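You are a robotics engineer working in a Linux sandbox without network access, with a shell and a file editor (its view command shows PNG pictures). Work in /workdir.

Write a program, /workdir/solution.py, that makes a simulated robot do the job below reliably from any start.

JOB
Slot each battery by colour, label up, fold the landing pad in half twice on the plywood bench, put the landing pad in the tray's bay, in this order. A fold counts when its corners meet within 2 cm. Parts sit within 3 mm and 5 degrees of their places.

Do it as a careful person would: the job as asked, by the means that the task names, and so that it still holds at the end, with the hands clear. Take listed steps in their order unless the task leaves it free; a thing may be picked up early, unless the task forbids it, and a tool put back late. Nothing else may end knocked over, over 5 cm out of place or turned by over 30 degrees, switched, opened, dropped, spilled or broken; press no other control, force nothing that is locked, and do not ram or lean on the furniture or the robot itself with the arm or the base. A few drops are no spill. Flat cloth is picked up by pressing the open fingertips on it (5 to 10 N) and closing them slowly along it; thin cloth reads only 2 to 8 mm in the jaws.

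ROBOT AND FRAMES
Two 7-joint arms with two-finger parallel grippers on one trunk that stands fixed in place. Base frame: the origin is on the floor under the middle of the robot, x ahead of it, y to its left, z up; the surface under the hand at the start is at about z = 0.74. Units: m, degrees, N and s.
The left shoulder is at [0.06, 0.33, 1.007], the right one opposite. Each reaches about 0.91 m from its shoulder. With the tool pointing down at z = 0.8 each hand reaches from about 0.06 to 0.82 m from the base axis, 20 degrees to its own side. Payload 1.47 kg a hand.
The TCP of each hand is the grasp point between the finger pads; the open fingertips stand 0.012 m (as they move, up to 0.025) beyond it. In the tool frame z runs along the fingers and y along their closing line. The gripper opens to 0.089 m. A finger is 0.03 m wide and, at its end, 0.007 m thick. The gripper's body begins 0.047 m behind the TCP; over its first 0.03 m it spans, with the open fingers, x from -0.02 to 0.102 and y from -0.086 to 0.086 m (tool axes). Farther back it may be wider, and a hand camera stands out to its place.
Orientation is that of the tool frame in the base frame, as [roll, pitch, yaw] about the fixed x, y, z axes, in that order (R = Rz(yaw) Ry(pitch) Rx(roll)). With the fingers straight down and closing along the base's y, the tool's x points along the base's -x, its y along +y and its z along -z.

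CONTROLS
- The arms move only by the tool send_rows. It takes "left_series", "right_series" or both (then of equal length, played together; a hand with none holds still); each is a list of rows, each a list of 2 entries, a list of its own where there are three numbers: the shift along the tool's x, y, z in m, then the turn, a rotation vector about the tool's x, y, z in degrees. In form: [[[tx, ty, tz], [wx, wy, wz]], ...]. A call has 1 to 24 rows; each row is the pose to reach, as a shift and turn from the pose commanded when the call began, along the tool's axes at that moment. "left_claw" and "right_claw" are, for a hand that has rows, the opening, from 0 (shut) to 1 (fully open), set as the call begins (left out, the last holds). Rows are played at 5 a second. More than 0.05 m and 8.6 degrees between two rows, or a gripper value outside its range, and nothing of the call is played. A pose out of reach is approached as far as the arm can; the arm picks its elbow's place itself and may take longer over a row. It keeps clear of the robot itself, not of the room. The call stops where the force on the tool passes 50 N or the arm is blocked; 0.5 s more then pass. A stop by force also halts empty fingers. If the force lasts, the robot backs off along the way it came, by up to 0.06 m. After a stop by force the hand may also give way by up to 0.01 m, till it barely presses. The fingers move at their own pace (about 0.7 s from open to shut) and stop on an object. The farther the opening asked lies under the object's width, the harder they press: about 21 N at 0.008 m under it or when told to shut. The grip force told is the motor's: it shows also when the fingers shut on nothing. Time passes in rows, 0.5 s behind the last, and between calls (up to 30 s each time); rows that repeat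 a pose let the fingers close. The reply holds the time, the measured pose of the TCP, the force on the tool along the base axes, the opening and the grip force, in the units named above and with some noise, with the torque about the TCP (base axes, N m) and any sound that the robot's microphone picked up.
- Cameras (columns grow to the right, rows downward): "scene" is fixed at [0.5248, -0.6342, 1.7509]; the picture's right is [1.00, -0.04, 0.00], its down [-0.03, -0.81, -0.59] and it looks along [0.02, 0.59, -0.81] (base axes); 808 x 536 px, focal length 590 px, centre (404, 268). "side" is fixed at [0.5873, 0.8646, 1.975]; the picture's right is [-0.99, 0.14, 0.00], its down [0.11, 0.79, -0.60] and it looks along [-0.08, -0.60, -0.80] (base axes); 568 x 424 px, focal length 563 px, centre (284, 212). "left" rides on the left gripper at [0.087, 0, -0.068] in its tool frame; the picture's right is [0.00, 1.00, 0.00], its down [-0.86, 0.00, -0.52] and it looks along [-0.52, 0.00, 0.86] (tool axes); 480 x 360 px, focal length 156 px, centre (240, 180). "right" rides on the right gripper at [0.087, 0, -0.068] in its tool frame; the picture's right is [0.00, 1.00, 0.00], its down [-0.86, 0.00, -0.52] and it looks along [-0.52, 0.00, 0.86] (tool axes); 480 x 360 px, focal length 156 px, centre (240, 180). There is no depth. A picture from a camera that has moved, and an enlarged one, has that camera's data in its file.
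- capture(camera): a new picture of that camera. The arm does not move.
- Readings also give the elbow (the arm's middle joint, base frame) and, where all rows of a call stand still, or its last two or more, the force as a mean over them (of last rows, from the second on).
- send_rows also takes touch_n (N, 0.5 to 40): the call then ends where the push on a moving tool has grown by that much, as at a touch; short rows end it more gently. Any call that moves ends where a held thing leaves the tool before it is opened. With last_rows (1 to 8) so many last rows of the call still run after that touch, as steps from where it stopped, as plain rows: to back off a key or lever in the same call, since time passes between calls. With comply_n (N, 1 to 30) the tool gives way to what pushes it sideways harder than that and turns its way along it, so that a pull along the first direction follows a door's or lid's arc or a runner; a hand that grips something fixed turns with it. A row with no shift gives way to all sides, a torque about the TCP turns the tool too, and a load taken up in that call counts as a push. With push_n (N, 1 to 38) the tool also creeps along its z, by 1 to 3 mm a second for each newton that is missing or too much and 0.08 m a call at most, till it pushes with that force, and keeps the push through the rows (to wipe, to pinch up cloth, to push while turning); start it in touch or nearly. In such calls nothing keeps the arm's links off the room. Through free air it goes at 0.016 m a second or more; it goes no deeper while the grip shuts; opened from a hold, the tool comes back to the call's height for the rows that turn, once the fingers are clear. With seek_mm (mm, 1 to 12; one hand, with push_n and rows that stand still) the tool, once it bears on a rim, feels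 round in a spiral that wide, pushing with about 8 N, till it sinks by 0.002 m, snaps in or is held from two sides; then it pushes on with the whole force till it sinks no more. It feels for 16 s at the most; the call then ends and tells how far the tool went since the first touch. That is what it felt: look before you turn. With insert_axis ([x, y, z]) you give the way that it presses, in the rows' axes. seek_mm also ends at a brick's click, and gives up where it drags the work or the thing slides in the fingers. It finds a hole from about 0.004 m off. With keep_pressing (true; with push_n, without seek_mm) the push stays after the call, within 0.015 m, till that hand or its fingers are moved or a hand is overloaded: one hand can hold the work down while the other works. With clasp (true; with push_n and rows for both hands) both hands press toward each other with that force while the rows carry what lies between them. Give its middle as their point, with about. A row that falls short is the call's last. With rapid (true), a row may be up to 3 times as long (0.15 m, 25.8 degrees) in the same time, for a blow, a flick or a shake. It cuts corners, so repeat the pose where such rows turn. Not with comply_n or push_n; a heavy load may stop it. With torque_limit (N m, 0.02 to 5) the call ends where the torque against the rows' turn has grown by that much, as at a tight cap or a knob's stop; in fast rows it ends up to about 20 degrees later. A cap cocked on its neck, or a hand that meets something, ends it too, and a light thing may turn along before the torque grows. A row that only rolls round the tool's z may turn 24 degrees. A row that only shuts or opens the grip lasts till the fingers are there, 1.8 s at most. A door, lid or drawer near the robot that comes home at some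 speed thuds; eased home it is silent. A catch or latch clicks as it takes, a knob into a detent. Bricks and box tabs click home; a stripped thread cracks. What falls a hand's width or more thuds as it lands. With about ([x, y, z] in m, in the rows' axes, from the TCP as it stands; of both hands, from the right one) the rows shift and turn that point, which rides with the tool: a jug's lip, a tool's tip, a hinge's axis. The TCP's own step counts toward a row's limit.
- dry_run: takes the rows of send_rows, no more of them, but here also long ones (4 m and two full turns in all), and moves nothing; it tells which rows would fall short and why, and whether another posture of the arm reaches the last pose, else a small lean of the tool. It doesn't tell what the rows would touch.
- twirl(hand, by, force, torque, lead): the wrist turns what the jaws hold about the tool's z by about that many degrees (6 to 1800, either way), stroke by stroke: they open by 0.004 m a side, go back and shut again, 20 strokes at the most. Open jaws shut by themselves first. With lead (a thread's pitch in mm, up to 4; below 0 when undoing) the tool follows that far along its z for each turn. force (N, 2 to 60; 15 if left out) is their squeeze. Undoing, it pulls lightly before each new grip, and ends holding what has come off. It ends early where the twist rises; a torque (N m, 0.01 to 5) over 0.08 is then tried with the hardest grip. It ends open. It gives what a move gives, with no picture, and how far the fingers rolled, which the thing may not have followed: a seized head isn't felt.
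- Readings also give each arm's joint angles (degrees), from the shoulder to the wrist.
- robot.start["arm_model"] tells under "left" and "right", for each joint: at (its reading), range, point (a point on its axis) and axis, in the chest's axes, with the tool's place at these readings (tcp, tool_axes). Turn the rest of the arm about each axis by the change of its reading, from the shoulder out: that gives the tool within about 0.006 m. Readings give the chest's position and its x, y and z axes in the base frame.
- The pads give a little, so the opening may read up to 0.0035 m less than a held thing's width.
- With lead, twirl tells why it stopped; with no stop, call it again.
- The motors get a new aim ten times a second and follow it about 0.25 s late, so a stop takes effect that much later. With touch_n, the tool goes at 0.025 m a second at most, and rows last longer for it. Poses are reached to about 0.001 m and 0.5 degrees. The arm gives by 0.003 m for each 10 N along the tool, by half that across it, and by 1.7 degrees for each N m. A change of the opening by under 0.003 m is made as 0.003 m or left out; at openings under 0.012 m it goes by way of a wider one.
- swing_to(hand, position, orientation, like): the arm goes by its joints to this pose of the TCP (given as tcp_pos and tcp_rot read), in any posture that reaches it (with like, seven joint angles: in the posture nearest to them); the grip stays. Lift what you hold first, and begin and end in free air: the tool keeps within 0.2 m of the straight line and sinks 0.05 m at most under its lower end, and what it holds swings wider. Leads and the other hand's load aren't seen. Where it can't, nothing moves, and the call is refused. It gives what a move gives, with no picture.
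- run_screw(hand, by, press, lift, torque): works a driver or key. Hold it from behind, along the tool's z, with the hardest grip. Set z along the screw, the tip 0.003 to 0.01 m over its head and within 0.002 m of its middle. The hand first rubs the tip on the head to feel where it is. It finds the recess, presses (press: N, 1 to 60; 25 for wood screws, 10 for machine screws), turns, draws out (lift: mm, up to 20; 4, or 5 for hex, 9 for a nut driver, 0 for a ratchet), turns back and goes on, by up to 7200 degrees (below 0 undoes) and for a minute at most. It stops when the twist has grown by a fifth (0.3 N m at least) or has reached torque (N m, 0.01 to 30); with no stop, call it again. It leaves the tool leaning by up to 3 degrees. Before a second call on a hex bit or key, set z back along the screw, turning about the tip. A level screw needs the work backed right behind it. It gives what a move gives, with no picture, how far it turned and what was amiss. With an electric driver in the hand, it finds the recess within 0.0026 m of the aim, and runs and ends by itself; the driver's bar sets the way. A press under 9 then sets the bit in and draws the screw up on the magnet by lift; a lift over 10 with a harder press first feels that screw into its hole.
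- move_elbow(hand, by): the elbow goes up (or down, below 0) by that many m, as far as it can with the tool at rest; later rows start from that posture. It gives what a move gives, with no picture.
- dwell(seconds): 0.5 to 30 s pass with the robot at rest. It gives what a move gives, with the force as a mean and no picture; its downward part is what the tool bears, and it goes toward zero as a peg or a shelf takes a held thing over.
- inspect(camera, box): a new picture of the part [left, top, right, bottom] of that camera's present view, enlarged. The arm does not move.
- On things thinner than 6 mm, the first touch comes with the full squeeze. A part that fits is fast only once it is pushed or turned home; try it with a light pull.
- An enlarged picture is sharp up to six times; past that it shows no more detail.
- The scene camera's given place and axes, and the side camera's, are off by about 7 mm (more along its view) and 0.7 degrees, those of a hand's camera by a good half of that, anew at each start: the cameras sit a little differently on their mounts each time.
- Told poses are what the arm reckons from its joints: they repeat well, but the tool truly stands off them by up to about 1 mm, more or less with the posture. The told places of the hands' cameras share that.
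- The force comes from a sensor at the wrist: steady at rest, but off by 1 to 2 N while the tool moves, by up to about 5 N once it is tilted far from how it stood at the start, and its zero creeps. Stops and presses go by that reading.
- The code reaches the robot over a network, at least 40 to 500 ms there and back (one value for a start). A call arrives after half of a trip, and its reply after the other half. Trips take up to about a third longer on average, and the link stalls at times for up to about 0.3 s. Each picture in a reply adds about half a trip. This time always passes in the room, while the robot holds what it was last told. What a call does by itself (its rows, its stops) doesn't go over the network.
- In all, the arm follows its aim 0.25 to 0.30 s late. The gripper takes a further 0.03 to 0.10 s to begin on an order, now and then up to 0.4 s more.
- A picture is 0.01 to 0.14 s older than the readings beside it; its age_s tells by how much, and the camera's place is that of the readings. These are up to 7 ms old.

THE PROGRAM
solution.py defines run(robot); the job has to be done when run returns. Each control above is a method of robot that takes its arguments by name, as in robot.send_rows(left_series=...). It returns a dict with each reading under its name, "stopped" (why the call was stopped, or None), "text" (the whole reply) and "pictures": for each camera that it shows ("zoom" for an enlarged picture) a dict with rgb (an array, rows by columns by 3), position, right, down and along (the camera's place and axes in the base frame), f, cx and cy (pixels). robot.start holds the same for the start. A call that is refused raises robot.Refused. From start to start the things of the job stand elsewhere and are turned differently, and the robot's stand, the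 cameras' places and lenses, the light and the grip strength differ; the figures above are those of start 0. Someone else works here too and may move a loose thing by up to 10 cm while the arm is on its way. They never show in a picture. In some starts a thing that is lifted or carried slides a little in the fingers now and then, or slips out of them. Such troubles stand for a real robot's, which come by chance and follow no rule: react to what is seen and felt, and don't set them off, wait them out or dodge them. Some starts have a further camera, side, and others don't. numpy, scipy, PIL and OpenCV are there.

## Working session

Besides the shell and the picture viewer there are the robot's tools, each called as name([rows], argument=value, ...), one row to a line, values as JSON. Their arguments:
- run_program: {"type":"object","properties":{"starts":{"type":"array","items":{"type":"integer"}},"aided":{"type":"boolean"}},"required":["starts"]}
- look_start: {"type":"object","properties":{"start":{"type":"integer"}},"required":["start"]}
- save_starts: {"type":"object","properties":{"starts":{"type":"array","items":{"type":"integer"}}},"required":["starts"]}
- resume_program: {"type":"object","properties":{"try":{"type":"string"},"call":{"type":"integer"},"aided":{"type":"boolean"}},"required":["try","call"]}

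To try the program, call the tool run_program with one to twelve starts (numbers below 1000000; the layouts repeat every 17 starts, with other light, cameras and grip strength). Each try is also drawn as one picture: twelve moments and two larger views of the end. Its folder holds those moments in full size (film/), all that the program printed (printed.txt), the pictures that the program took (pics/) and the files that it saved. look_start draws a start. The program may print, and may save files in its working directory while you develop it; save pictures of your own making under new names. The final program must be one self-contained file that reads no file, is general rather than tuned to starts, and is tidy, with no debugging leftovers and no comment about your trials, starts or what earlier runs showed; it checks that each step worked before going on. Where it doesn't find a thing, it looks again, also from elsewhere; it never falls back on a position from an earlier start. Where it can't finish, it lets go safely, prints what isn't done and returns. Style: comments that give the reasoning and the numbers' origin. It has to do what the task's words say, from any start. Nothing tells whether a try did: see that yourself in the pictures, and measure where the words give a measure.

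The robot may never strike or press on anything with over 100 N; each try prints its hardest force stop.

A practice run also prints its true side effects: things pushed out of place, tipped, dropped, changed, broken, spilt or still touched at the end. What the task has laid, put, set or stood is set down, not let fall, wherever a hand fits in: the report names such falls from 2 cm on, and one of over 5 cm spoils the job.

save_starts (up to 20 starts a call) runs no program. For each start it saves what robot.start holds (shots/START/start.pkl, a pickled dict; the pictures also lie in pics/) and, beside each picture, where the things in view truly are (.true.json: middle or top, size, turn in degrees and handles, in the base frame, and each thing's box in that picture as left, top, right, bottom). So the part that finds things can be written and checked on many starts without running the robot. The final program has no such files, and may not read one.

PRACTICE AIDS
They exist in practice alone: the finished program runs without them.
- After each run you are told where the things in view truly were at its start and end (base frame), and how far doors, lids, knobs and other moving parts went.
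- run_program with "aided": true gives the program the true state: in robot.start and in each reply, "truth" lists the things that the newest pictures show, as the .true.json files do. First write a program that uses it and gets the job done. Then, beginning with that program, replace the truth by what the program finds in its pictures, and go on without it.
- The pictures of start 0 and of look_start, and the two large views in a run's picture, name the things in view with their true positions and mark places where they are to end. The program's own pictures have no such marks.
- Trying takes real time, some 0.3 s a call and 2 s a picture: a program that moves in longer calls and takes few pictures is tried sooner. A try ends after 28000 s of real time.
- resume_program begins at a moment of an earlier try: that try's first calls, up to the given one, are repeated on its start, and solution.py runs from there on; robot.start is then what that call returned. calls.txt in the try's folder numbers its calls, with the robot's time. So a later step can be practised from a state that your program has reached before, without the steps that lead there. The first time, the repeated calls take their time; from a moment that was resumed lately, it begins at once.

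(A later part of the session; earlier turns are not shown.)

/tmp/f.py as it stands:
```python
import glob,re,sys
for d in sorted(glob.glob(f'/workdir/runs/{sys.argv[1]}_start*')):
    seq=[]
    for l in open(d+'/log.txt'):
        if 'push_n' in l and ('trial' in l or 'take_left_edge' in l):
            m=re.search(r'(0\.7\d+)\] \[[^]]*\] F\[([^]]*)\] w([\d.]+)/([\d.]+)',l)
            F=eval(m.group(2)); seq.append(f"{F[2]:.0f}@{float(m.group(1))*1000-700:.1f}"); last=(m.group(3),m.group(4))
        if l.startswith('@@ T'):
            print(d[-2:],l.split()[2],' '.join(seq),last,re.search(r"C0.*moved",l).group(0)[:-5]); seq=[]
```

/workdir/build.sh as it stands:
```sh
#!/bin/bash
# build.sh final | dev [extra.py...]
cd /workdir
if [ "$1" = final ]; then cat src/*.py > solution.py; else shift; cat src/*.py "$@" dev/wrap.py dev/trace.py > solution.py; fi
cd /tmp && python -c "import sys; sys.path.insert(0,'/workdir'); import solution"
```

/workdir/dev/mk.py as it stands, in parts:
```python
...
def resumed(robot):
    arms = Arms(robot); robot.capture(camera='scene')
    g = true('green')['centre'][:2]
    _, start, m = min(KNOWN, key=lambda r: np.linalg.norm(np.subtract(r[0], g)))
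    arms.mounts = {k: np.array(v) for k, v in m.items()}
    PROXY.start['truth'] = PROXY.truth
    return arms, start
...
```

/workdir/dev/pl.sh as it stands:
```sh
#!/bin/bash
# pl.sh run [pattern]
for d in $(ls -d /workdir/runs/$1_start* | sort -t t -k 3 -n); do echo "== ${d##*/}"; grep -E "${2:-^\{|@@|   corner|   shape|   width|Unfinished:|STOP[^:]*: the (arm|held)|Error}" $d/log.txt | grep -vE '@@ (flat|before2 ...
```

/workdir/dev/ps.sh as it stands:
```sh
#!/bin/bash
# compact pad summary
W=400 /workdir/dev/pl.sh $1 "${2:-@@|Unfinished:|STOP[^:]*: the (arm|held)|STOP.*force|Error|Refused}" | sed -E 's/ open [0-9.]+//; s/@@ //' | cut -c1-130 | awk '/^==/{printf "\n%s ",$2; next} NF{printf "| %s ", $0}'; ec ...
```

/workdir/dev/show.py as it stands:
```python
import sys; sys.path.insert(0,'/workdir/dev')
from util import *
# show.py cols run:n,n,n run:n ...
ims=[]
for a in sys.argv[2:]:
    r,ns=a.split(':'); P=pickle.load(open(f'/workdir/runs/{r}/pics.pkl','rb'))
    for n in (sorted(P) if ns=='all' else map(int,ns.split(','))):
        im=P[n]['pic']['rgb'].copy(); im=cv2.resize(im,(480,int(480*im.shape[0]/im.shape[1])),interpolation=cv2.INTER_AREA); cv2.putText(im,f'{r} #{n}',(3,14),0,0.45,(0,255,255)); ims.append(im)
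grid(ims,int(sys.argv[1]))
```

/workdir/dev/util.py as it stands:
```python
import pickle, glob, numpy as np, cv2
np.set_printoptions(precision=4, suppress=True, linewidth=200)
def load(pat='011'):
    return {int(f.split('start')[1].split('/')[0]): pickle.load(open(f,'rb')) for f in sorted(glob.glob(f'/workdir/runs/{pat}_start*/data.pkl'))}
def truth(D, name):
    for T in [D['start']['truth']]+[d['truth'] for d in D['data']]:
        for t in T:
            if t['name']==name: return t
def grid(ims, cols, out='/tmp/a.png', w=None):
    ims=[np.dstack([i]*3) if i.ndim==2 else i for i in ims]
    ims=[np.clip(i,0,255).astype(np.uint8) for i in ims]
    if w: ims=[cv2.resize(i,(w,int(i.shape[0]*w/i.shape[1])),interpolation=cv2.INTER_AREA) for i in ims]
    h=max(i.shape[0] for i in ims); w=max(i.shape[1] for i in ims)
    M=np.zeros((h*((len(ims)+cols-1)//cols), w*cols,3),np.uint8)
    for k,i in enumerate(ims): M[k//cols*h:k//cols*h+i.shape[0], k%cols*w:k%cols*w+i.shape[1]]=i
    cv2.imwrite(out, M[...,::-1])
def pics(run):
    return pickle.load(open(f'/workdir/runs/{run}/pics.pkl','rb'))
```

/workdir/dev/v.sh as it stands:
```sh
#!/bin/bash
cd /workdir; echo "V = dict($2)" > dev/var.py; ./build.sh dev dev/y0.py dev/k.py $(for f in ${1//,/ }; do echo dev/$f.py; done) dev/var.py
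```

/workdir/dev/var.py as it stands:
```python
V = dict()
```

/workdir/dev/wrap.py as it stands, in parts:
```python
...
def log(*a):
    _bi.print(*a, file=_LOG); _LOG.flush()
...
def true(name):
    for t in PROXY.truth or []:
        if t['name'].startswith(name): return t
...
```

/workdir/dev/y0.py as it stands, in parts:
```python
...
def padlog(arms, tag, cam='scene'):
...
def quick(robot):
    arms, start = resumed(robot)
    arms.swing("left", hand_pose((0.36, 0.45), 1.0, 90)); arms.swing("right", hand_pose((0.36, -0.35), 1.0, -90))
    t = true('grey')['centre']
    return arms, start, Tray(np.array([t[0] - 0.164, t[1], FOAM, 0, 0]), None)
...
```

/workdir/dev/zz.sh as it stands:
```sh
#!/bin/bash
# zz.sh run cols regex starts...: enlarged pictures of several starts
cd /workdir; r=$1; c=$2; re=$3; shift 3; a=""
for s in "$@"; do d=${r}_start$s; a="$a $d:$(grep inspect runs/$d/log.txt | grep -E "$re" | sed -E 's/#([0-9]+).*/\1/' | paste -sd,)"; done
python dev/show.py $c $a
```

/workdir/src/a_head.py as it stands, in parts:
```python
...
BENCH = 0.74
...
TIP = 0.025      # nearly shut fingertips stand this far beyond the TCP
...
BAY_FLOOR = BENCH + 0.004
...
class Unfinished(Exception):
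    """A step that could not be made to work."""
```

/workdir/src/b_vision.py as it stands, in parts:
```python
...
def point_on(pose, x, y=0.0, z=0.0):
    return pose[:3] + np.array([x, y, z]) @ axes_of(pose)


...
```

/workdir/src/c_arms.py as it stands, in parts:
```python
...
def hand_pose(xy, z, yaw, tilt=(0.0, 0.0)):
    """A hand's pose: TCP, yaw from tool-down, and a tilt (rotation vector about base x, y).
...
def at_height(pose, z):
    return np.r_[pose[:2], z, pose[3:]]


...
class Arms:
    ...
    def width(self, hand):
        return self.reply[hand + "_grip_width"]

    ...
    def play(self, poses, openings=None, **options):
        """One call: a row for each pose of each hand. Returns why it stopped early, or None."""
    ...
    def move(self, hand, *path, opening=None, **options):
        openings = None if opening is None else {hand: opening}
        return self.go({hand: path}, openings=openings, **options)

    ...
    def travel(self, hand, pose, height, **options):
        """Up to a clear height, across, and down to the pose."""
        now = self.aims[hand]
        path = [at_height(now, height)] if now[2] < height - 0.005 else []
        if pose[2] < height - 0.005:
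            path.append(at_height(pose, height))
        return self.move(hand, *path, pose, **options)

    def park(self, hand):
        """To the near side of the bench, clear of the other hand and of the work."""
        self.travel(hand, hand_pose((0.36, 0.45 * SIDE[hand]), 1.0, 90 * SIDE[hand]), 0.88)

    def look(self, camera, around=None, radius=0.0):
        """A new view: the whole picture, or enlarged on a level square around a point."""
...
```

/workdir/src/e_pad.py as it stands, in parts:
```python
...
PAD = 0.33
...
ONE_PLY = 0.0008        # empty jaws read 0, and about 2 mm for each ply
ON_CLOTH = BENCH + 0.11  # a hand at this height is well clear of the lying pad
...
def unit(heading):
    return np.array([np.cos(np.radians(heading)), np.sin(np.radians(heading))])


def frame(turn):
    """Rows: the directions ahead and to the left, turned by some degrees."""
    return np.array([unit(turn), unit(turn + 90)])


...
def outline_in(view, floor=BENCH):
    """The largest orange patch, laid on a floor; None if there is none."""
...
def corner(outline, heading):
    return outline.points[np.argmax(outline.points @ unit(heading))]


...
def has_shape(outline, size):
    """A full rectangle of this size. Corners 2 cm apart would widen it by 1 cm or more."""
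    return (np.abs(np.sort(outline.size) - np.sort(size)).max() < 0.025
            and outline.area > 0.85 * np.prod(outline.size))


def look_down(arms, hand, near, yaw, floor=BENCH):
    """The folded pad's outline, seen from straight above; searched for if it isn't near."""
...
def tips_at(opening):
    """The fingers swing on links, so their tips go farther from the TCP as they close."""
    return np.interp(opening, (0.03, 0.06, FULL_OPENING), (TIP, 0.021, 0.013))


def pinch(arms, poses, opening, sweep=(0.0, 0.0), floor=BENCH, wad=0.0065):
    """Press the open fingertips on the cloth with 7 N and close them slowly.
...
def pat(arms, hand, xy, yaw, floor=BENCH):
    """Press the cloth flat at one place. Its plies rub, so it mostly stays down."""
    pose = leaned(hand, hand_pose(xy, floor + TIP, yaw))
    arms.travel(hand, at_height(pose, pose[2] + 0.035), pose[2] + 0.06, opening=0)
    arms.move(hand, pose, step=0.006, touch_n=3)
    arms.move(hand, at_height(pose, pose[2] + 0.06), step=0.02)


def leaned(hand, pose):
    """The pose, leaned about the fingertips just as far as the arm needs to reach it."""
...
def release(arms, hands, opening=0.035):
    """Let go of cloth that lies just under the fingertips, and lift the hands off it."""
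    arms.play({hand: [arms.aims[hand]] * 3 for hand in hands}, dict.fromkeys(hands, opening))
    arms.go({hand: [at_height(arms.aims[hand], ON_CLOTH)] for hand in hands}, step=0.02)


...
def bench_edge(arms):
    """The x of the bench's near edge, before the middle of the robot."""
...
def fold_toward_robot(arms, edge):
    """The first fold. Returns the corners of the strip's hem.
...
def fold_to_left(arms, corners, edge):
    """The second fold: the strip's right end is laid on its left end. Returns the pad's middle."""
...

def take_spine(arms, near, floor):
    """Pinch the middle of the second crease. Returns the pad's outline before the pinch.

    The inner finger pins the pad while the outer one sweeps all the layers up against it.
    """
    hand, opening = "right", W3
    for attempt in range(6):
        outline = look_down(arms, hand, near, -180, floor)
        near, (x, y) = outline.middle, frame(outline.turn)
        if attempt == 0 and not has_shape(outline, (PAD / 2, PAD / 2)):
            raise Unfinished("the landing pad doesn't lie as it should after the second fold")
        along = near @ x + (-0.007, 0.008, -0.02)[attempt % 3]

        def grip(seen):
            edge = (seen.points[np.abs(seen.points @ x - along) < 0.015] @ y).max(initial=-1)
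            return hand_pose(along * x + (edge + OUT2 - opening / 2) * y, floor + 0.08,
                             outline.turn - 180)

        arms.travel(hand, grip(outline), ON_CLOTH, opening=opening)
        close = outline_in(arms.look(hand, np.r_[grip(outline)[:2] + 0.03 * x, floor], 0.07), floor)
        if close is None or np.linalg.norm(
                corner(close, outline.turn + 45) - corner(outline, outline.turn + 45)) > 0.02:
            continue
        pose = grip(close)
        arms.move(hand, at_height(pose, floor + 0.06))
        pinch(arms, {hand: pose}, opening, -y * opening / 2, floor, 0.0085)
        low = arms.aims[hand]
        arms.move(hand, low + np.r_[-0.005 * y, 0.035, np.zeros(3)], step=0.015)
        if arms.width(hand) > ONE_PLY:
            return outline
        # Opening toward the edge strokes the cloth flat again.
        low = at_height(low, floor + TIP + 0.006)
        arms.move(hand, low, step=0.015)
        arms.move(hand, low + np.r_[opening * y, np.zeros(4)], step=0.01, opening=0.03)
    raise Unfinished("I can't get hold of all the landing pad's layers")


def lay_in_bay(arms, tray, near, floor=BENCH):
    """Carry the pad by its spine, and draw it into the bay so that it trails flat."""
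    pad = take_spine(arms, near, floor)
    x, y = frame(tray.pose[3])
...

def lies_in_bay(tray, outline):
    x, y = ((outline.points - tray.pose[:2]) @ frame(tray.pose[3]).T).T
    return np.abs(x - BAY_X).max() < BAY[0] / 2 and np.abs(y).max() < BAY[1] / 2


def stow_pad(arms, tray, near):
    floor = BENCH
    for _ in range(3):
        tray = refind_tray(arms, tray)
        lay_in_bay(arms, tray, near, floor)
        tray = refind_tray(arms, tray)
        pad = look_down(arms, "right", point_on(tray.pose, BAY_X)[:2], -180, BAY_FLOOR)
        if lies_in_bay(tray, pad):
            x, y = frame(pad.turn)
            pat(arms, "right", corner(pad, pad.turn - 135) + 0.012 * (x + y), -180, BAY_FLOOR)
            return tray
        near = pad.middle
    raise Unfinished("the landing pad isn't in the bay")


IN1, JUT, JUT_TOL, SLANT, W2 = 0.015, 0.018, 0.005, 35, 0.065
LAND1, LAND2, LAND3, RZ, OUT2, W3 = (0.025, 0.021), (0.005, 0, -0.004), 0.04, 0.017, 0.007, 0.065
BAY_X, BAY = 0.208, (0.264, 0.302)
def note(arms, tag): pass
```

```bash
cd /workdir; cp src/e_pad.py dev/e_pad_v5.txt; grep -l "left the tool" runs/0[2-7]*/log.txt | head; python - <<'E'
import re
s=open('src/e_pad.py').read()
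a=s.index('def take_spine'); b=s.index('def lies_in_bay')
s=s[:a]+'''def take_spine(arms, near, floor):
    """Pinch the middle of the second crease. Returns the pad's outline before the pinch.

    The inner finger pins the pad while the outer one sweeps all the layers up against it.
    """
    hand, opening = "right", W3
    for attempt in range(6):
        outline = look_down(arms, hand, near, -180, floor)
        near, (x, y) = outline.middle, frame(outline.turn)
        if attempt == 0 and not has_shape(outline, (PAD / 2, PAD / 2)):
            raise Unfinished("the landing pad doesn't lie as it should after the second fold")
        along = near @ x + (-0.007, 0.008, -0.02)[attempt % 3]

        def grip(seen):
            edge = (seen.points[np.abs(seen.points @ x - along) < 0.015] @ y).min(initial=1)
            return hand_pose(along * x + (edge - OUT2 + opening / 2) * y, floor + 0.08,
                             outline.turn - 180)

        arms.travel(hand, grip(outline), ON_CLOTH, opening=opening)
        close = outline_in(arms.look(hand, np.r_[grip(outline)[:2] + 0.03 * x, floor], 0.07), floor)
        if close is None or np.linalg.norm(
                corner(close, outline.turn - 45) - corner(outline, outline.turn - 45)) > 0.02:
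            continue
        pose = grip(close)
        arms.move(hand, at_height(pose, floor + 0.06))
        pinch(arms, {hand: pose}, opening, y * opening / 2, floor, 0.0085)
        low = arms.aims[hand]
        arms.move(hand, low + np.r_[0.005 * y, 0.035, np.zeros(3)], step=0.015)
        if arms.width(hand) > ONE_PLY:
            return outline
        # Opening toward the edge strokes the cloth flat again.
        low = at_height(low, floor + TIP + 0.006)
        arms.move(hand, low, step=0.015)
        arms.move(hand, low + np.r_[-opening * y, np.zeros(4)], step=0.01, opening=0.03)
    raise Unfinished("I can't get hold of all the landing pad's layers")


def lay_in_bay(arms, tray, near, floor=BENCH):
    """Carry the pad by its spine, and draw it into the bay so that it trails flat."""
    pad = take_spine(arms, near, floor)
    x, y = frame(tray.pose[3])
    y = y * FLIP
    start = arms.aims["right"]
    hanging = PAD / 2 - (W3 - OUT2)
    touch = BAY_FLOOR + TIP + hanging
    # High enough to clear the slotted packs, whose tops are 49 mm over the bench, by 35 mm.
    high = BENCH + 0.049 + 0.035 + TIP + hanging + 0.01
    yaw = tray.pose[3] - 180
    end = point_on(tray.pose, BAY_X)[:2] + (start[:2] - pad.middle) @ unit(pad.turn) * x
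    end += (PAD / 4 - W3 / 2) * y

    def station(to_go, z):
        return leaned("right", hand_pose(end - to_go * y, z, yaw))

    arms.move("right", hand_pose(start[:2] + 0.6 * hanging * unit(pad.turn + 90), high, start[3]),
              step=0.02)
    arms.move("right", station(0.17, high), step=0.03)
    note(arms, "hanging")
    arms.move("right", station(0.17, touch + 0.025), station(0.1, touch - 0.015),
              station(0.02, 0.8), station(0, 0.782), step=0.02)
    release(arms, ["right"])


'''+s[b:]
s=s.replace('corner(pad, pad.turn - 135) + 0.012 * (x + y)','corner(pad, pad.turn - FLIP * 135) + 0.012 * (x + FLIP * y)')
s=s.replace('BAY_X, BAY =','FLIP = -1\nBAY_X, BAY =')
open('src/e_pad.py','w').write(s)
E
cat > dev/z2.py <<'E'
def note(arms, tag):
    if tag == 'hanging': padlog(arms, tag)
def DEV(robot):
    globals().update(V)
    arms, start, tray = quick(robot)
    globals()['FLIP'] = 1 if start in V.get('FL', ()) else -1
    edge = bench_edge(arms)
    near = fold_to_left(arms, fold_toward_robot(arms, edge), edge)
    arms.park('left')
    lay_in_bay(arms, tray, near)
    pad = look_down(arms, "right", point_on(tray.pose, BAY_X)[:2], -180, BAY_FLOOR)
    x, y = frame(pad.turn); log('@@ inbay', lies_in_bay(tray, pad))
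    pat(arms, "right", corner(pad, pad.turn - FLIP * 135) + 0.012 * (x + FLIP * y), -180, BAY_FLOOR)
    arms.park('right')
    arms.look('scene', np.r_[pad.middle, BAY_FLOOR], 0.13)
E
dev/v.sh z2 "FL=(21,23,27,33)"
```

```text
runs/053_start31/log.txt
runs/060_start22/log.txt
```

run_program(starts=[18,21,22,23,26,27,31,33], aided=true)

```text
start 18: the program ran to its end; ended at 139 s after 99 calls; force stops 0; side effects: none; picture: runs/074_start18/film.png
truly, at the start (base frame, m): green flight pack middle [0.621, -0.187, 0.756], turned -103.0 degrees; pink flight pack middle [0.532, -0.118, 0.756], turned -58.0 degrees; white flight pack middle [0.527, -0.215, 0.756], turned -88.0 degrees; blue flight pack middle [0.633, -0.062, 0.756], turned -109.0 degrees; landing pad middle [0.607, 0.151, 0.741], its own corners [[0.469, 0.335, 0.741], [0.428, 0.01, 0.741], [0.757, -0.026, 0.741], [0.668, 0.167, 0.741]], 88% lying open; plywood bench top [0.625, -0.325, 0.74], turned -90.0 degrees; tray's bay top [0.714, -0.45, 0.744], turned -90.0 degrees; grey field tray middle [0.67, -0.45, 0.758], turned -90.0 degrees
truly, at the end (base frame, m): green flight pack middle [0.621, -0.187, 0.756], turned -103.0 degrees; pink flight pack middle [0.532, -0.118, 0.756], turned -58.0 degrees; white flight pack middle [0.527, -0.215, 0.756], turned -88.0 degrees; blue flight pack middle [0.633, -0.062, 0.756], turned -109.0 degrees; landing pad middle [0.716, -0.459, 0.751], its own corners [[0.633, -0.376, 0.745], [0.639, -0.378, 0.751], [0.636, -0.392, 0.753], [0.651, -0.391, 0.745]], 23% lying open; plywood bench top [0.625, -0.325, 0.74], turned -90.0 degrees; tray's bay top [0.714, -0.45, 0.744], turned -90.0 degrees; grey field tray middle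 [0.67, -0.45, 0.758], turned -90.0 degrees; white lead middle [0.6, 0.535, 0.742]; yellow lead middle [0.6, 0.68, 0.742]; white plug middle [0.698, 0.495, 0.746], turned -90.0 degrees

start 21: the program ran to its end; ended at 153 s after 106 calls; force stops 0; side effects: none; picture: runs/074_start21/film.png
truly, at the start (base frame, m): green flight pack middle [0.646, -0.225, 0.756], turned -112.0 degrees; pink flight pack middle [0.568, -0.121, 0.756], turned -112.0 degrees; white flight pack middle [0.572, -0.218, 0.756], turned -120.0 degrees; blue flight pack middle [0.651, -0.054, 0.756], turned -75.0 degrees; landing pad middle [0.671, 0.148, 0.741], its own corners [[0.517, 0.318, 0.741], [0.507, -0.009, 0.741], [0.837, -0.014, 0.741], [0.73, 0.169, 0.741]], 88% lying open; plywood bench top [0.625, -0.325, 0.74], turned -90.0 degrees; tray's bay top [0.714, -0.45, 0.744], turned -90.0 degrees; grey field tray middle [0.67, -0.45, 0.758], turned -90.0 degrees
truly, at the end (base frame, m): green flight pack middle [0.646, -0.225, 0.756], turned -112.0 degrees; pink flight pack middle [0.568, -0.121, 0.756], turned -112.0 degrees; white flight pack middle [0.572, -0.218, 0.756], turned -120.0 degrees; blue flight pack middle [0.651, -0.054, 0.756], turned -75.0 degrees; landing pad middle [0.714, -0.439, 0.749], its own corners [[0.625, -0.524, 0.747], [0.65, -0.503, 0.744], [0.634, -0.498, 0.745], [0.635, -0.53, 0.747]], 26% lying open; plywood bench top [0.625, -0.325, 0.74], turned -90.0 degrees; tray's bay top [0.714, -0.45, 0.744], turned -90.0 degrees; grey field tray middle [0.67, -0.45, 0.758], turned -90.0 degrees; white lead middle [0.6, 0.535, 0.742]; yellow lead middle [0.6, 0.68, 0.742]; white plug middle [0.698, 0.495, 0.746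], turned -90.0 degrees; white plug middle [0.698, 0.575, 0.746], turned -90.0 degrees

start 22: the program ran to its end; ended at 185 s after 105 calls; force stops 0; side effects: none; picture: runs/074_start22/film.png
truly, at the start (base frame, m): green flight pack middle [0.632, -0.166, 0.756], turned -82.0 degrees; pink flight pack middle [0.542, -0.04, 0.756], turned -106.0 degrees; white flight pack middle [0.557, -0.144, 0.756], turned -87.0 degrees; blue flight pack middle [0.64, -0.029, 0.756], turned -72.0 degrees; landing pad middle [0.617, 0.171, 0.741], its own corners [[0.452, 0.332, 0.741], [0.462, 0.005, 0.741], [0.792, 0.02, 0.741], [0.674, 0.196, 0.741]], 89% lying open; plywood bench top [0.625, -0.275, 0.74], turned -90.0 degrees; tray's bay top [0.714, -0.4, 0.744], turned -90.0 degrees; grey field tray middle [0.67, -0.4, 0.758], turned -90.0 degrees
truly, at the end (base frame, m): green flight pack middle [0.632, -0.166, 0.756], turned -82.0 degrees; pink flight pack middle [0.542, -0.04, 0.756], turned -106.0 degrees; white flight pack middle [0.557, -0.144, 0.756], turned -87.0 degrees; blue flight pack middle [0.64, -0.029, 0.756], turned -72.0 degrees; landing pad middle [0.718, -0.408, 0.749], its own corners [[0.636, -0.319, 0.745], [0.645, -0.322, 0.761], [0.642, -0.335, 0.756], [0.64, -0.329, 0.745]], 25% lying open; plywood bench top [0.625, -0.275, 0.74], turned -90.0 degrees; tray's bay top [0.714, -0.4, 0.744], turned -90.0 degrees; grey field tray middle [0.67, -0.4, 0.758], turned -90.0 degrees; white lead middle [0.6, 0.585, 0.742]; white plug middle [0.698, 0.545, 0.746], turned -90.0 degrees; yellow lead middle [0.6, 0.73, 0.742]

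start 23: the program ran to its end; ended at 166 s after 102 calls; force stops 0; side effects: none; picture: runs/074_start23/film.png
truly, at the start (base frame, m): green flight pack middle [0.635, -0.203, 0.756], turned -100.0 degrees; pink flight pack middle [0.571, -0.061, 0.756], turned -113.0 degrees; white flight pack middle [0.563, -0.204, 0.756], turned -72.0 degrees; blue flight pack middle [0.666, -0.069, 0.756], turned -88.0 degrees; landing pad middle [0.719, 0.181, 0.741], its own corners [[0.604, 0.38, 0.741], [0.525, 0.063, 0.741], [0.847, -0.012, 0.741], [0.782, 0.19, 0.741]], 89% lying open; plywood bench top [0.625, -0.325, 0.74], turned -90.0 degrees; tray's bay top [0.714, -0.45, 0.744], turned -90.0 degrees; grey field tray middle [0.67, -0.45, 0.758], turned -90.0 degrees
truly, at the end (base frame, m): green flight pack middle [0.635, -0.203, 0.756], turned -100.0 degrees; pink flight pack middle [0.571, -0.061, 0.756], turned -113.0 degrees; white flight pack middle [0.563, -0.204, 0.756], turned -72.0 degrees; blue flight pack middle [0.666, -0.069, 0.756], turned -88.0 degrees; landing pad middle [0.717, -0.425, 0.749], its own corners [[0.63, -0.506, 0.75], [0.633, -0.499, 0.745], [0.631, -0.488, 0.745], [0.643, -0.51, 0.746]], 25% lying open; plywood bench top [0.625, -0.325, 0.74], turned -90.0 degrees; tray's bay top [0.714, -0.45, 0.744], turned -90.0 degrees; grey field tray middle [0.67, -0.45, 0.758], turned -90.0 degrees; white lead middle [0.6, 0.535, 0.742]; white plug middle [0.698, 0.495, 0.746], turned -90.0 degrees

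start 26: the program ran to its end; ended at 168 s after 106 calls; force stops 0; side effects: none; picture: runs/074_start26/film.png
truly, at the start (base frame, m): green flight pack middle [0.628, -0.166, 0.756], turned -98.0 degrees; pink flight pack middle [0.574, -0.06, 0.756], turned -69.0 degrees; white flight pack middle [0.532, -0.152, 0.756], turned -82.0 degrees; blue flight pack middle [0.639, -0.023, 0.756], turned -81.0 degrees; landing pad middle [0.697, 0.206, 0.741], its own corners [[0.58, 0.405, 0.741], [0.503, 0.086, 0.741], [0.825, 0.014, 0.741], [0.759, 0.216, 0.741]], 88% lying open; plywood bench top [0.625, -0.275, 0.74], turned -90.0 degrees; tray's bay top [0.714, -0.4, 0.744], turned -90.0 degrees; grey field tray middle [0.67, -0.4, 0.758], turned -90.0 degrees
truly, at the end (base frame, m): green flight pack middle [0.628, -0.166, 0.756], turned -98.0 degrees; pink flight pack middle [0.574, -0.06, 0.756], turned -69.0 degrees; white flight pack middle [0.532, -0.152, 0.756], turned -82.0 degrees; blue flight pack middle [0.639, -0.023, 0.756], turned -81.0 degrees; landing pad middle [0.708, -0.416, 0.75], its own corners [[0.62, -0.349, 0.745], [0.62, -0.338, 0.749], [0.625, -0.342, 0.752], [0.632, -0.354, 0.744]], 25% lying open; plywood bench top [0.625, -0.275, 0.74], turned -90.0 degrees; tray's bay top [0.714, -0.4, 0.744], turned -90.0 degrees; grey field tray middle [0.67, -0.4, 0.758], turned -90.0 degrees; white lead middle [0.6, 0.585, 0.742]; white plug middle [0.698, 0.545, 0.746], turned -90.0 degrees; yellow lead middle [0.6, 0.73, 0.742]

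start 27: the program ran to its end; ended at 155 s after 106 calls; force stops 0; side effects: none; picture: runs/074_start27/film.png
truly, at the start (base frame, m): green flight pack middle [0.656, -0.137, 0.756], turned -112.0 degrees; pink flight pack middle [0.53, -0.078, 0.756], turned -102.0 degrees; white flight pack middle [0.553, -0.178, 0.756], turned -111.0 degrees; blue flight pack middle [0.66, -0.048, 0.756], turned -76.0 degrees; landing pad middle [0.682, 0.2, 0.741], its own corners [[0.487, 0.322, 0.741], [0.566, 0.004, 0.741], [0.885, 0.089, 0.741], [0.733, 0.237, 0.741]], 89% lying open; plywood bench top [0.625, -0.275, 0.74], turned -90.0 degrees; tray's bay top [0.714, -0.4, 0.744], turned -90.0 degrees; grey field tray middle [0.67, -0.4, 0.758], turned -90.0 degrees
truly, at the end (base frame, m): green flight pack middle [0.656, -0.137, 0.756], turned -112.0 degrees; pink flight pack middle [0.53, -0.078, 0.756], turned -102.0 degrees; white flight pack middle [0.553, -0.178, 0.756], turned -111.0 degrees; blue flight pack middle [0.66, -0.048, 0.756], turned -76.0 degrees; landing pad middle [0.719, -0.374, 0.749], its own corners [[0.632, -0.453, 0.753], [0.634, -0.449, 0.746], [0.633, -0.44, 0.745], [0.646, -0.457, 0.748]], 25% lying open; plywood bench top [0.625, -0.275, 0.74], turned -90.0 degrees; tray's bay top [0.714, -0.4, 0.744], turned -90.0 degrees; grey field tray middle [0.67, -0.4, 0.758], turned -90.0 degrees; white lead middle [0.6, 0.585, 0.742]; white plug middle [0.698, 0.545, 0.746], turned -90.0 degrees; yellow lead middle [0.6, 0.73, 0.742]

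start 31: the program ran to its end; ended at 163 s after 105 calls; force stops 0; side effects: none; picture: runs/074_start31/film.png
truly, at the start (base frame, m): green flight pack middle [0.667, -0.139, 0.756], turned -65.0 degrees; pink flight pack middle [0.577, -0.002, 0.756], turned -84.0 degrees; white flight pack middle [0.567, -0.124, 0.756], turned -118.0 degrees; blue flight pack middle [0.652, -0.018, 0.756], turned -95.0 degrees; landing pad middle [0.6, 0.225, 0.741], its own corners [[0.468, 0.414, 0.741], [0.416, 0.091, 0.741], [0.743, 0.043, 0.741], [0.661, 0.239, 0.741]], 88% lying open; plywood bench top [0.625, -0.275, 0.74], turned -90.0 degrees; tray's bay top [0.714, -0.4, 0.744], turned -90.0 degrees; grey field tray middle [0.67, -0.4, 0.758], turned -90.0 degrees
truly, at the end (base frame, m): green flight pack middle [0.667, -0.139, 0.756], turned -65.0 degrees; pink flight pack middle [0.577, -0.002, 0.756], turned -84.0 degrees; white flight pack middle [0.567, -0.124, 0.756], turned -118.0 degrees; blue flight pack middle [0.652, -0.018, 0.756], turned -95.0 degrees; landing pad middle [0.72, -0.405, 0.749], its own corners [[0.639, -0.314, 0.745], [0.65, -0.316, 0.75], [0.643, -0.334, 0.755], [0.642, -0.326, 0.745]], 25% lying open; plywood bench top [0.625, -0.275, 0.74], turned -90.0 degrees; tray's bay top [0.714, -0.4, 0.744], turned -90.0 degrees; grey field tray middle [0.67, -0.4, 0.758], turned -90.0 degrees; white lead middle [0.6, 0.585, 0.742]; white plug middle [0.698, 0.545, 0.746], turned -90.0 degrees

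start 33: the program ran to its end; ended at 142 s after 106 calls; force stops 0; side effects: none; picture: runs/074_start33/film.png
truly, at the start (base frame, m): green flight pack middle [0.624, -0.235, 0.756], turned -59.0 degrees; pink flight pack middle [0.532, -0.066, 0.756], turned -104.0 degrees; white flight pack middle [0.52, -0.178, 0.756], turned -109.0 degrees; blue flight pack middle [0.669, -0.097, 0.756], turned -101.0 degrees; landing pad middle [0.601, 0.171, 0.741], its own corners [[0.435, 0.331, 0.741], [0.447, 0.003, 0.741], [0.777, 0.021, 0.741], [0.658, 0.197, 0.741]], 88% lying open; plywood bench top [0.625, -0.325, 0.74], turned -90.0 degrees; tray's bay top [0.714, -0.45, 0.744], turned -90.0 degrees; grey field tray middle [0.67, -0.45, 0.758], turned -90.0 degrees
truly, at the end (base frame, m): green flight pack middle [0.624, -0.235, 0.756], turned -59.0 degrees; pink flight pack middle [0.532, -0.066, 0.756], turned -104.0 degrees; white flight pack middle [0.52, -0.178, 0.756], turned -109.0 degrees; blue flight pack middle [0.669, -0.097, 0.756], turned -101.0 degrees; landing pad middle [0.715, -0.441, 0.749], its own corners [[0.632, -0.528, 0.745], [0.649, -0.505, 0.744], [0.628, -0.495, 0.745], [0.644, -0.535, 0.746]], 26% lying open; plywood bench top [0.625, -0.325, 0.74], turned -90.0 degrees; tray's bay top [0.714, -0.45, 0.744], turned -90.0 degrees; grey field tray middle [0.67, -0.45, 0.758], turned -90.0 degrees; white lead middle [0.6, 0.535, 0.742]; yellow lead middle [0.6, 0.68, 0.742]; white plug middle [0.698, 0.495, 0.746], turned -90.0 degrees; white plug middle [0.698, 0.575, 0.746], turned -90.0 degrees
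```

```bash
cd /workdir; rm -f /tmp/a.png; dev/ps.sh 074 | sed -E 's/C3 \[[0-9,-]+\]//g; s/ top [0-9.]+//g'; grep -B2 -A1 "left the tool" runs/053_start31/log.txt runs/060_start22/log.txt | cut -c1-300; dev/zz.sh 074 4 "'scene'" 18 21 22 23 26 27 31 33
```

```text
074_start18 | edge 221.5 | w 4.0 5.2 | hem -30.2 x 206 err [0,-3] [-1,3] z -1 | F1 R [7,3,6] L [3,2,0] C2 [201,-39,738]  | T R [3,2,-2] L [3,1,0] C2 [205,-39,760]  | depth 20 w 2.9 | w 3.2 | F2 C0 [-5,3,0] C1 [1,3,8] C2 [3,-1,16] MAX 18 xy 9  | w 3.2 | TS C0 [-6,4,0] C1 [1,3,8] C2 [3,-9,13] MAX 20 xy 15  | hanging C0 [-1,0,4] C1 [-11,11,14] C2 [-15,9,30] MAX 35 xy 17  | BAY C0 [-18,15,0] C1 [-12,13,7] C2 [-14,-1,12] MAX 23 xy 23  | inbay True | before_pat C0 [-18,15,0] C1 [-12,13,7] C2 [-14,-1,12] MAX 23 xy 23  | #94 134.0  [pat<DEV] {touch_n: 3} r: [0.6499,-0.3916,0.7715] [-179.9,-0.1,0.1] F[-0.6,-0.2,1.6] w0.0/20.9 STOP row 6 (right hand): | pat C0 [-18,15,0] C1 [-12,13,6] C2 [-15,-1,8] MAX 23 xy 23  
074_start21 | edge 219.5 | w 3.9 2.0 | hem -30.6 x 206 err [-1,-3] [0,2] z -1 | F1 R [3,1,4] L [3,2,1] C2 [202,-37,737]  | T R [-1,2,1] L [3,2,1] C2 [205,-37,758]  | depth 16 w 2.0 | w 3.1 | F2 C0 [-6,3,0] C1 [0,4,8] C2 [3,-3,14] MAX 18 xy 11  | w 9.7 | TS C0 [-7,3,0] C1 [0,1,8] C2 [1,-13,11] MAX 21 xy 18  | hanging C0 [-7,2,-1] C1 [-2,20,6] C2 [-4,24,22] MAX 33 xy 24  | BAY C0 [-10,6,0] C1 [15,27,-3] C2 [-2,32,-2] MAX 33 xy 33  | inbay True | before_pat C0 [-10,6,0] C1 [15,27,-3] C2 [-2,32,-2] MAX 33 xy 33  | #101 147.2  [pat<DEV] {touch_n: 3} r: [0.6418,-0.5104,0.7711] [-180.0,0.0,0.0] F[0.3,0.0,1.3] w0.0/23.2 STOP row 6 (right hand): t | pat C0 [-10,6,0] C1 [15,27,-3] C2 [-1,32,-2] MAX 33 xy 33  
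074_start22 | edge 218.5 | w 2.4 2.4 | hem -30.0 x 203 err [-1,-1] [-1,6] z -2 | F1 R [3,3,2] L [-2,1,0] C2 [199,-46,735]  | T R [-5,1,3] L [-4,1,0] C2 [205,-47,760]  | depth 20 w 2.4 | w 4.0 | F2 C0 [-11,2,0] C1 [-10,3,9] C2 [-5,-1,8] MAX 13 xy 11  | w 9.1 | TS C0 [-10,2,0] C1 [-9,1,8] C2 [-8,-12,7] MAX 16 xy 14  | hanging C0 [-10,4,1] C1 [-1,27,6] C2 [-5,31,22] MAX 38 xy 31  | BAY C0 [-4,10,0] C1 [5,7,16] C2 [2,-6,11] MAX 20 xy 17  | inbay True | before_pat C0 [-4,10,0] C1 [5,7,16] C2 [2,-6,11] MAX 20 xy 17  | pat C0 [-4,10,0] C1 [5,7,16] C2 [2,-6,11] MAX 20 xy 17  
074_start23 | edge 220.5 | w 4.4 2.4 | hem -31.0 x 205 err [3,-1] [-2,7] z -1 | F1 R [0,12,1] L [1,4,0] C2 [195,-43,736]  | T R [0,7,-3] L [1,4,0] C2 [203,-43,762]  | depth 25 w 2.4 | w 6.5 | F2 C0 [-7,5,0] C1 [2,3,11] C2 [2,3,14] MAX 16 xy 9  | w 3.7 | TS C0 [-7,5,0] C1 [2,2,10] C2 [3,2,14] MAX 18 xy 11  | hanging C0 [-7,0,-3] C1 [5,17,6] C2 [5,24,5] MAX 28 xy 27  | BAY C0 [-12,4,4] C1 [-10,11,-2] C2 [-12,22,-2] MAX 25 xy 25  | inbay True | before_pat C0 [-12,4,4] C1 [-10,11,-2] C2 [-12,22,-2] MAX 25 xy 25  | #97 159.5  [pat<DEV] {touch_n: 3} r: [0.646,-0.4905,0.7717] [-179.9,0.2,0.2] F[-0.2,0.5,1.0] w0.0/21.4 STOP row 6 (right hand): th | pat C0 [-13,4,4] C1 [-10,11,-1] C2 [-12,22,-1] MAX 25 xy 25  
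074_start26 | edge 221.5 | w 3.6 2.4 | hem -28.4 x 211 err [3,0] [0,8] z 0 | hem -28.9 x 205 err [2,-1] [-1,7] z -1 | F1 R [-3,12,1] L [1,3,0] C2 [197,-58,736]  | T R [-4,9,-3] L [1,3,0] C2 [204,-59,762]  | depth 23 w 2.4 | w 2.4 | F2 C0 [-6,5,0] C1 [-2,3,10] C2 [9,8,15] MAX 22 xy 16  | w 7.2 | TS C0 [-6,5,1] C1 [-4,5,9] C2 [9,11,15] MAX 21 xy 16  | hanging C0 [-11,-2,4] C1 [-1,26,1] C2 [0,28,5] MAX 32 xy 32  | BAY C0 [-12,5,1] C1 [-7,15,9] C2 [-6,10,14] MAX 19 xy 17  | inbay True | before_pat C0 [-12,5,1] C1 [-7,15,9] C2 [-6,10,14] MAX 19 xy 17  | #101 161.4  [pat<DEV] {touch_n: 3} r: [0.6359,-0.3529,0.7724] [179.8,0.0,0.1] F[-0.3,-0.2,0.9] w0.0/17.5 STOP row 6 (right hand):  | pat C0 [-12,5,1] C1 [-12,16,5] C2 [-7,12,8] MAX 21 xy 20  
074_start27 | edge 219.5 | w 2.4 3.1 | hem -30.3 x 203 err [0,-3] [-2,4] z -1 | F1 R [0,6,3] L [0,1,1] C2 [197,-41,731]  | T R [-4,0,4] L [1,2,1] C2 [203,-40,763]  | depth 26 w 2.4 | w 6.5 | F2 C0 [-7,4,0] C1 [-1,8,5] C2 [5,6,7] MAX 14 xy 12  | w 3.1 | TS C0 [-8,4,0] C1 [0,7,4] C2 [4,6,6] MAX 13 xy 12  | hanging C0 [-7,-5,-2] C1 [-9,13,5] C2 [-7,12,8] MAX 20 xy 18  | BAY C0 [-14,4,6] C1 [-12,8,-2] C2 [-13,17,-3] MAX 22 xy 21  | inbay True | before_pat C0 [-14,4,6] C1 [-12,8,-2] C2 [-13,17,-3] MAX 22 xy 21  | pat C0 [-14,4,5] C1 [-12,8,-2] C2 [-13,17,-3] MAX 22 xy 21  
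074_start31 | edge 221.5 | w 4.8 3.6 | hem -30.3 x 207 err [-1,-3] [1,1] z -1 | F1 R [6,1,5] L [3,-1,1] C2 [202,-38,739]  | T R [4,0,-1] L [1,0,1] C2 [206,-36,759]  | depth 18 w 2.4 | w 3.6 | F2 C0 [-8,1,0] C1 [1,4,10] C2 [2,-3,17] MAX 20 xy 11  | w 10.0 | TS C0 [-8,0,0] C1 [-1,-2,8] C2 [-3,-18,15] MAX 24 xy 18  | hanging C0 [-4,0,1] C1 [0,19,10] C2 [-4,25,28] MAX 38 xy 25  | BAY C0 [-3,12,0] C1 [8,10,5] C2 [1,-8,10] MAX 23 xy 20  | inbay True | before_pat C0 [-3,12,0] C1 [8,10,5] C2 [1,-8,10] MAX 23 xy 20  | pat C0 [-3,12,0] C1 [8,10,5] C2 [1,-8,10] MAX 23 xy 20  
074_start33 | edge 220.5 | w 2.4 2.8 | hem -31.3 x 207 err [0,-2] [0,4] z -1 | F1 R [5,3,6] L [6,-7,16] C2 [202,-36,739]  | T R [1,1,0] L [5,-7,16] C2 [206,-35,758]  | depth 16 w 2.4 | w 4.6 | F2 C0 [-2,-2,12] C1 [-4,-1,14] C2 [0,-7,21] MAX 22 xy 7  | w 10.1 | TS C0 [-3,-2,12] C1 [-2,-2,12] C2 [-3,-18,16] MAX 24 xy 18  | hanging C0 [2,14,0] C1 [-3,25,5] C2 [-9,34,23] MAX 42 xy 35  | BAY C0 [-11,7,-1] C1 [6,29,-2] C2 [-15,39,-1] MAX 42 xy 42  | inbay True | before_pat C0 [-11,7,-1] C1 [6,29,-2] C2 [-15,39,-1] MAX 42 xy 42  | #101 136.6  [pat<DEV] {touch_n: 3} r: [0.6464,-0.5127,0.7713] [179.9,-0.1,0.0] F[0.0,-0.1,1.4] w0.0/17.5 STOP row 6 (right hand):  | pat C0 [-12,7,-1] C1 [5,30,-2] C2 [-16,40,-1] MAX 43 xy 43  
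runs/053_start31/log.txt-#39 capture {'camera': 'left'} [look<trial<DEV]
runs/053_start31/log.txt-#40 inspect {'camera': 'left', 'box': [172, 135, 314, 241]} [look<trial<DEV]
runs/053_start31/log.txt:#41 98.2  [press<trial<DEV] {'push_n': 12, 'left_claw': 0.16} l: [0.4264, 0.1974, 0.7665] [-172.3, 0.0, 150.9] F[0.2, 0.1, 0.2] w0.0136/0.0 STOP row 1 (left hand): the held thing left the tool; the commanded p 
runs/053_start31/log.txt-#42 capture {'camera': 'left'} [look<trial<DEV]
--
runs/060_start22/log.txt-#9 75.5  [press<trial<DEV] {'push_n': 12, 'left_claw': 0.16} l: [0.2897, -0.047, 0.7658] [172.2, 0.3, 149.9] F[-3.5, -5.6, 11.0] w0.0128/2.0  
runs/060_start22/log.txt-#10 77.0  [press<trial<DEV] {'push_n': 12, 'left_claw': 0.0} l: [0.2941, -0.0389, 0.765] [171.6, 0.2, 149.7] F[-1.8, -2.1, 10.0] w0.0045/3.7  
runs/060_start22/log.txt:#11 78.5  [trial<DEV] {} l: [0.3024, -0.0202, 0.8018] [171.4, 0.0, 149.8] F[-0.2, 0.2, 0.3] w0.0/22.4 STOP row 3 (left hand): the held thing left the tool; the commanded p 
runs/060_start22/log.txt-#12 capture {'camera': 'left'} [corners_now<trial<DEV]
```

View /tmp/a.png

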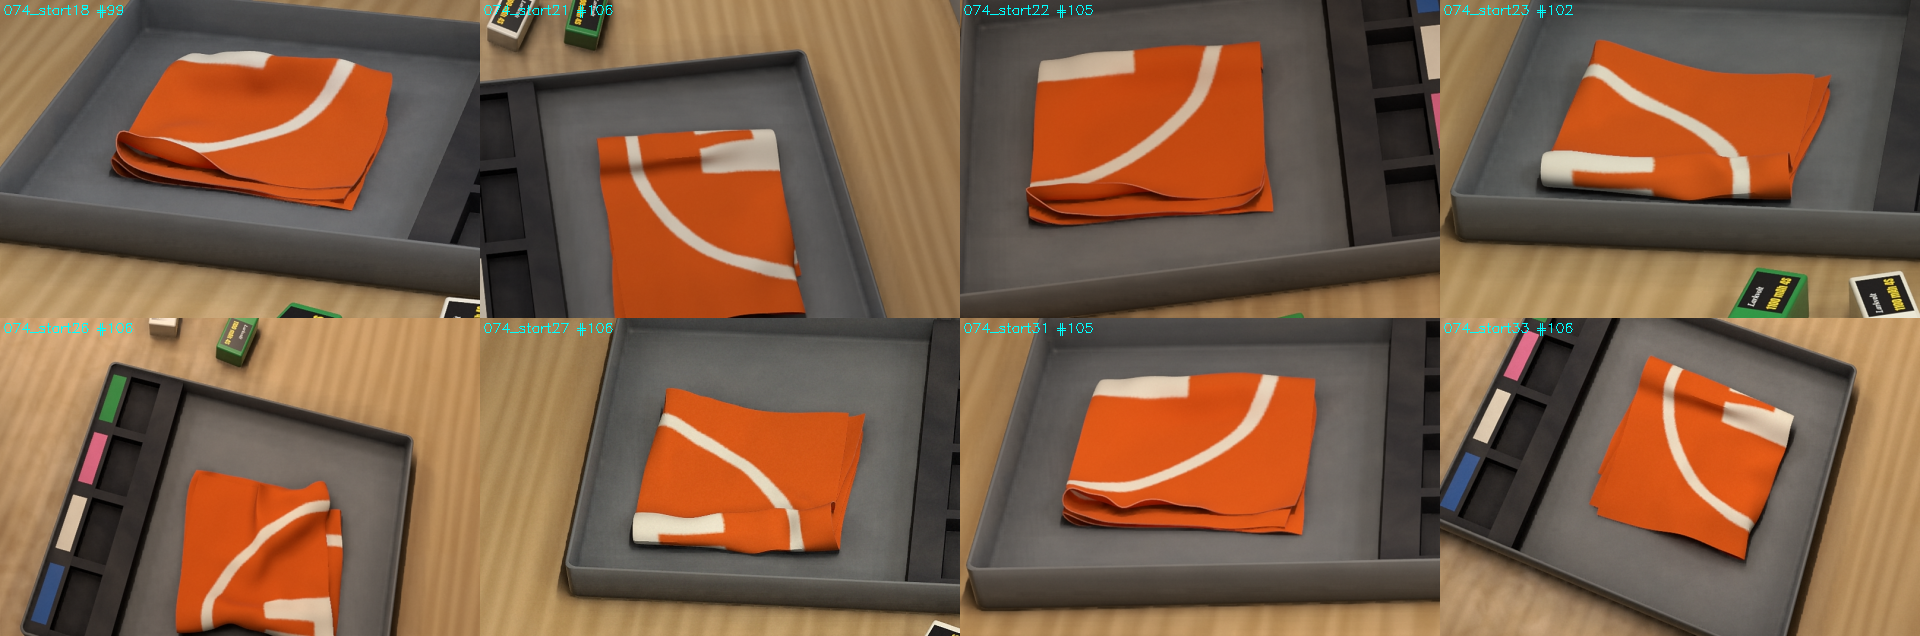

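```bash
cd /workdir; for s in 18 21 22 23 26 27 31 33; do echo $s $(grep "park<DEV" runs/074_start$s/log.txt | head -1 | cut -c1-12); done
cat > dev/d3.py <<'E'
def plog(arms, tag, cam='scene'):
    arms.robot.capture(camera=cam)
    t = true('landing'); C = np.array(t['own_corners'])
    head = np.degrees(np.arctan2(*(np.array(t['centre'][:2]) - C[:, :2].mean(axis=0))[::-1]))
    r = lambda v: (1000 * np.r_[frame(head + 45) @ v[:2], v[2]]).round().astype(int).tolist()
    D = lambda a, b, n=3: round(1000 * np.linalg.norm((C[a] - C[b])[:n]))
    log('@@', tag, *[f'C{k} {r(C[k] - C[3])}' for k in (0, 1, 2)], 'MAX', max(D(a, b) for a in range(4) for b in range(4)), 'xy', max(D(a, b, 2) for a in range(4) for b in range(4)), 'C3', (C[3] * 1000).round().astype(int).tolist(), 'head', round(head), 'top', t['top_z'])
    return C
def slide(arms, pad, edge, opening, force, inset, head1=15, y1=0.03):
    head0 = pad.turn - 45
    tip = corner(pad, head0 + 180)
    goal = np.array([edge - JUT, y1])
    def at(tip, head, z=BENCH + tips_at(opening) + 0.006):
        return hand_pose(tip + (inset + opening / 2) * unit(head), z, head - 90)
    arms.travel('right', at(tip, head0, BENCH + 0.06), ON_CLOTH, opening=opening)
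    arms.move('right', at(tip, head0), step=0.01)
    arms.play({'right': [at(tip, head0)] * 3}, push_n=force)
    z = arms.aims['right'][2] = arms.pose('right')[2]
    plog(arms, 'pressed', 'right')
    pivot0 = tip + 0.15 * unit(head0); pivot1 = goal + (0.15 + 0.05) * unit(head1)
    path = [at(pivot0 + t * (pivot1 - pivot0) - 0.15 * unit(head0 + t * (head1 - head0)), head0 + t * (head1 - head0), z) for t in np.linspace(0, 1, 16)[1:]]
    arms.move('right', *path, step=0.015, push_n=force)
    arms.aims['right'][2] = z = arms.pose('right')[2]
    plog(arms, 'turned', 'right')
    arms.move('right', at(goal, head1, z), step=0.01, push_n=force)
    arms.move('right', at_height(arms.pose('right'), ON_CLOTH), step=0.02)
    plog(arms, 'slid', 'right')
def DEV(robot):
    globals().update(V)
    arms, start = resumed(robot)
    plog(arms, 'start')
    pad = look_down(arms, 'right', np.array([0.4, 0.13]), -180)
    slide(arms, pad, 0.22, V['op'], V['f'], V['ins'])
    look_down(arms, 'right', np.array([0.3, 0.05]), -90)
    dry = arms.robot.dry_run
E
dev/v.sh d3 "op=0.08,f=5,ins=0.05"
```

```text
18 #66 97.3 [p
21 #66 95.5 [p
22 #66 117.9 [
23 #66 108.6 [
26 #73 121.6 [
27 #66 98.8 [p
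31 #66 105.2 [
33 #66 90.0 [p
```

resume_program(try="074_start18", call=66, aided=true)

```text
start 18: the program ran to its end; ended at 113 s after 15 calls; force stops 0; side effects: none; picture: runs/075_start18/film.png
truly, at the start (base frame, m): green flight pack middle [0.621, -0.187, 0.756], turned -103.0 degrees; pink flight pack middle [0.532, -0.118, 0.756], turned -58.0 degrees; white flight pack middle [0.527, -0.215, 0.756], turned -88.0 degrees; blue flight pack middle [0.633, -0.062, 0.756], turned -109.0 degrees; landing pad middle [0.607, 0.151, 0.741], its own corners [[0.469, 0.335, 0.741], [0.428, 0.01, 0.741], [0.757, -0.026, 0.741], [0.668, 0.167, 0.741]], 88% lying open; plywood bench top [0.625, -0.325, 0.74], turned -90.0 degrees; tray's bay top [0.714, -0.45, 0.744], turned -90.0 degrees; grey field tray middle [0.67, -0.45, 0.758], turned -90.0 degrees
truly, at the end (base frame, m): green flight pack middle [0.621, -0.187, 0.756], turned -103.0 degrees; pink flight pack middle [0.532, -0.118, 0.756], turned -58.0 degrees; white flight pack middle [0.527, -0.215, 0.756], turned -88.0 degrees; blue flight pack middle [0.633, -0.062, 0.756], turned -109.0 degrees; landing pad middle [0.313, 0.06, 0.744], its own corners [[0.2, 0.029, 0.739], [0.202, 0.035, 0.748], [0.206, 0.034, 0.754], [0.205, 0.032, 0.739]], 26% lying open; plywood bench top [0.625, -0.325, 0.74], turned -90.0 degrees; tray's bay top [0.714, -0.45, 0.744], turned -90.0 degrees; white lead middle [0.6, 0.535, 0.742]; yellow lead middle [0.6, 0.68, 0.742]; white plug middle [0.698, 0.495, 0.746], turned -90.0 degrees; white plug middle [0.698, 0.575, 0.746], turned -90.0 degrees
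```

```bash
cd /workdir; rm -f /tmp/a.png; dev/ps.sh 075; python dev/show.py 3 075_start18:all
```

```text
075_start18 | start C0 [-5,3,0] C1 [1,3,8] C2 [3,-1,16] MAX 18 xy 9 C3 [373,244,741] head -77 top 0.77 | pressed C0 [-4,3,0] C1 [1,4,7] C2 [4,0,14] MAX 16 xy 9 C3 [372,244,741] head -77 top 0.77 | turned C0 [-5,3,0] C1 [1,4,8] C2 [3,-1,14] MAX 16 xy 9 C3 [253,47,741] head 14 top 0.77 | slid C0 [-5,3,0] C1 [1,4,9] C2 [2,0,15] MAX 17 xy 8 C3 [205,32,739] head 14 top 0.77 
```

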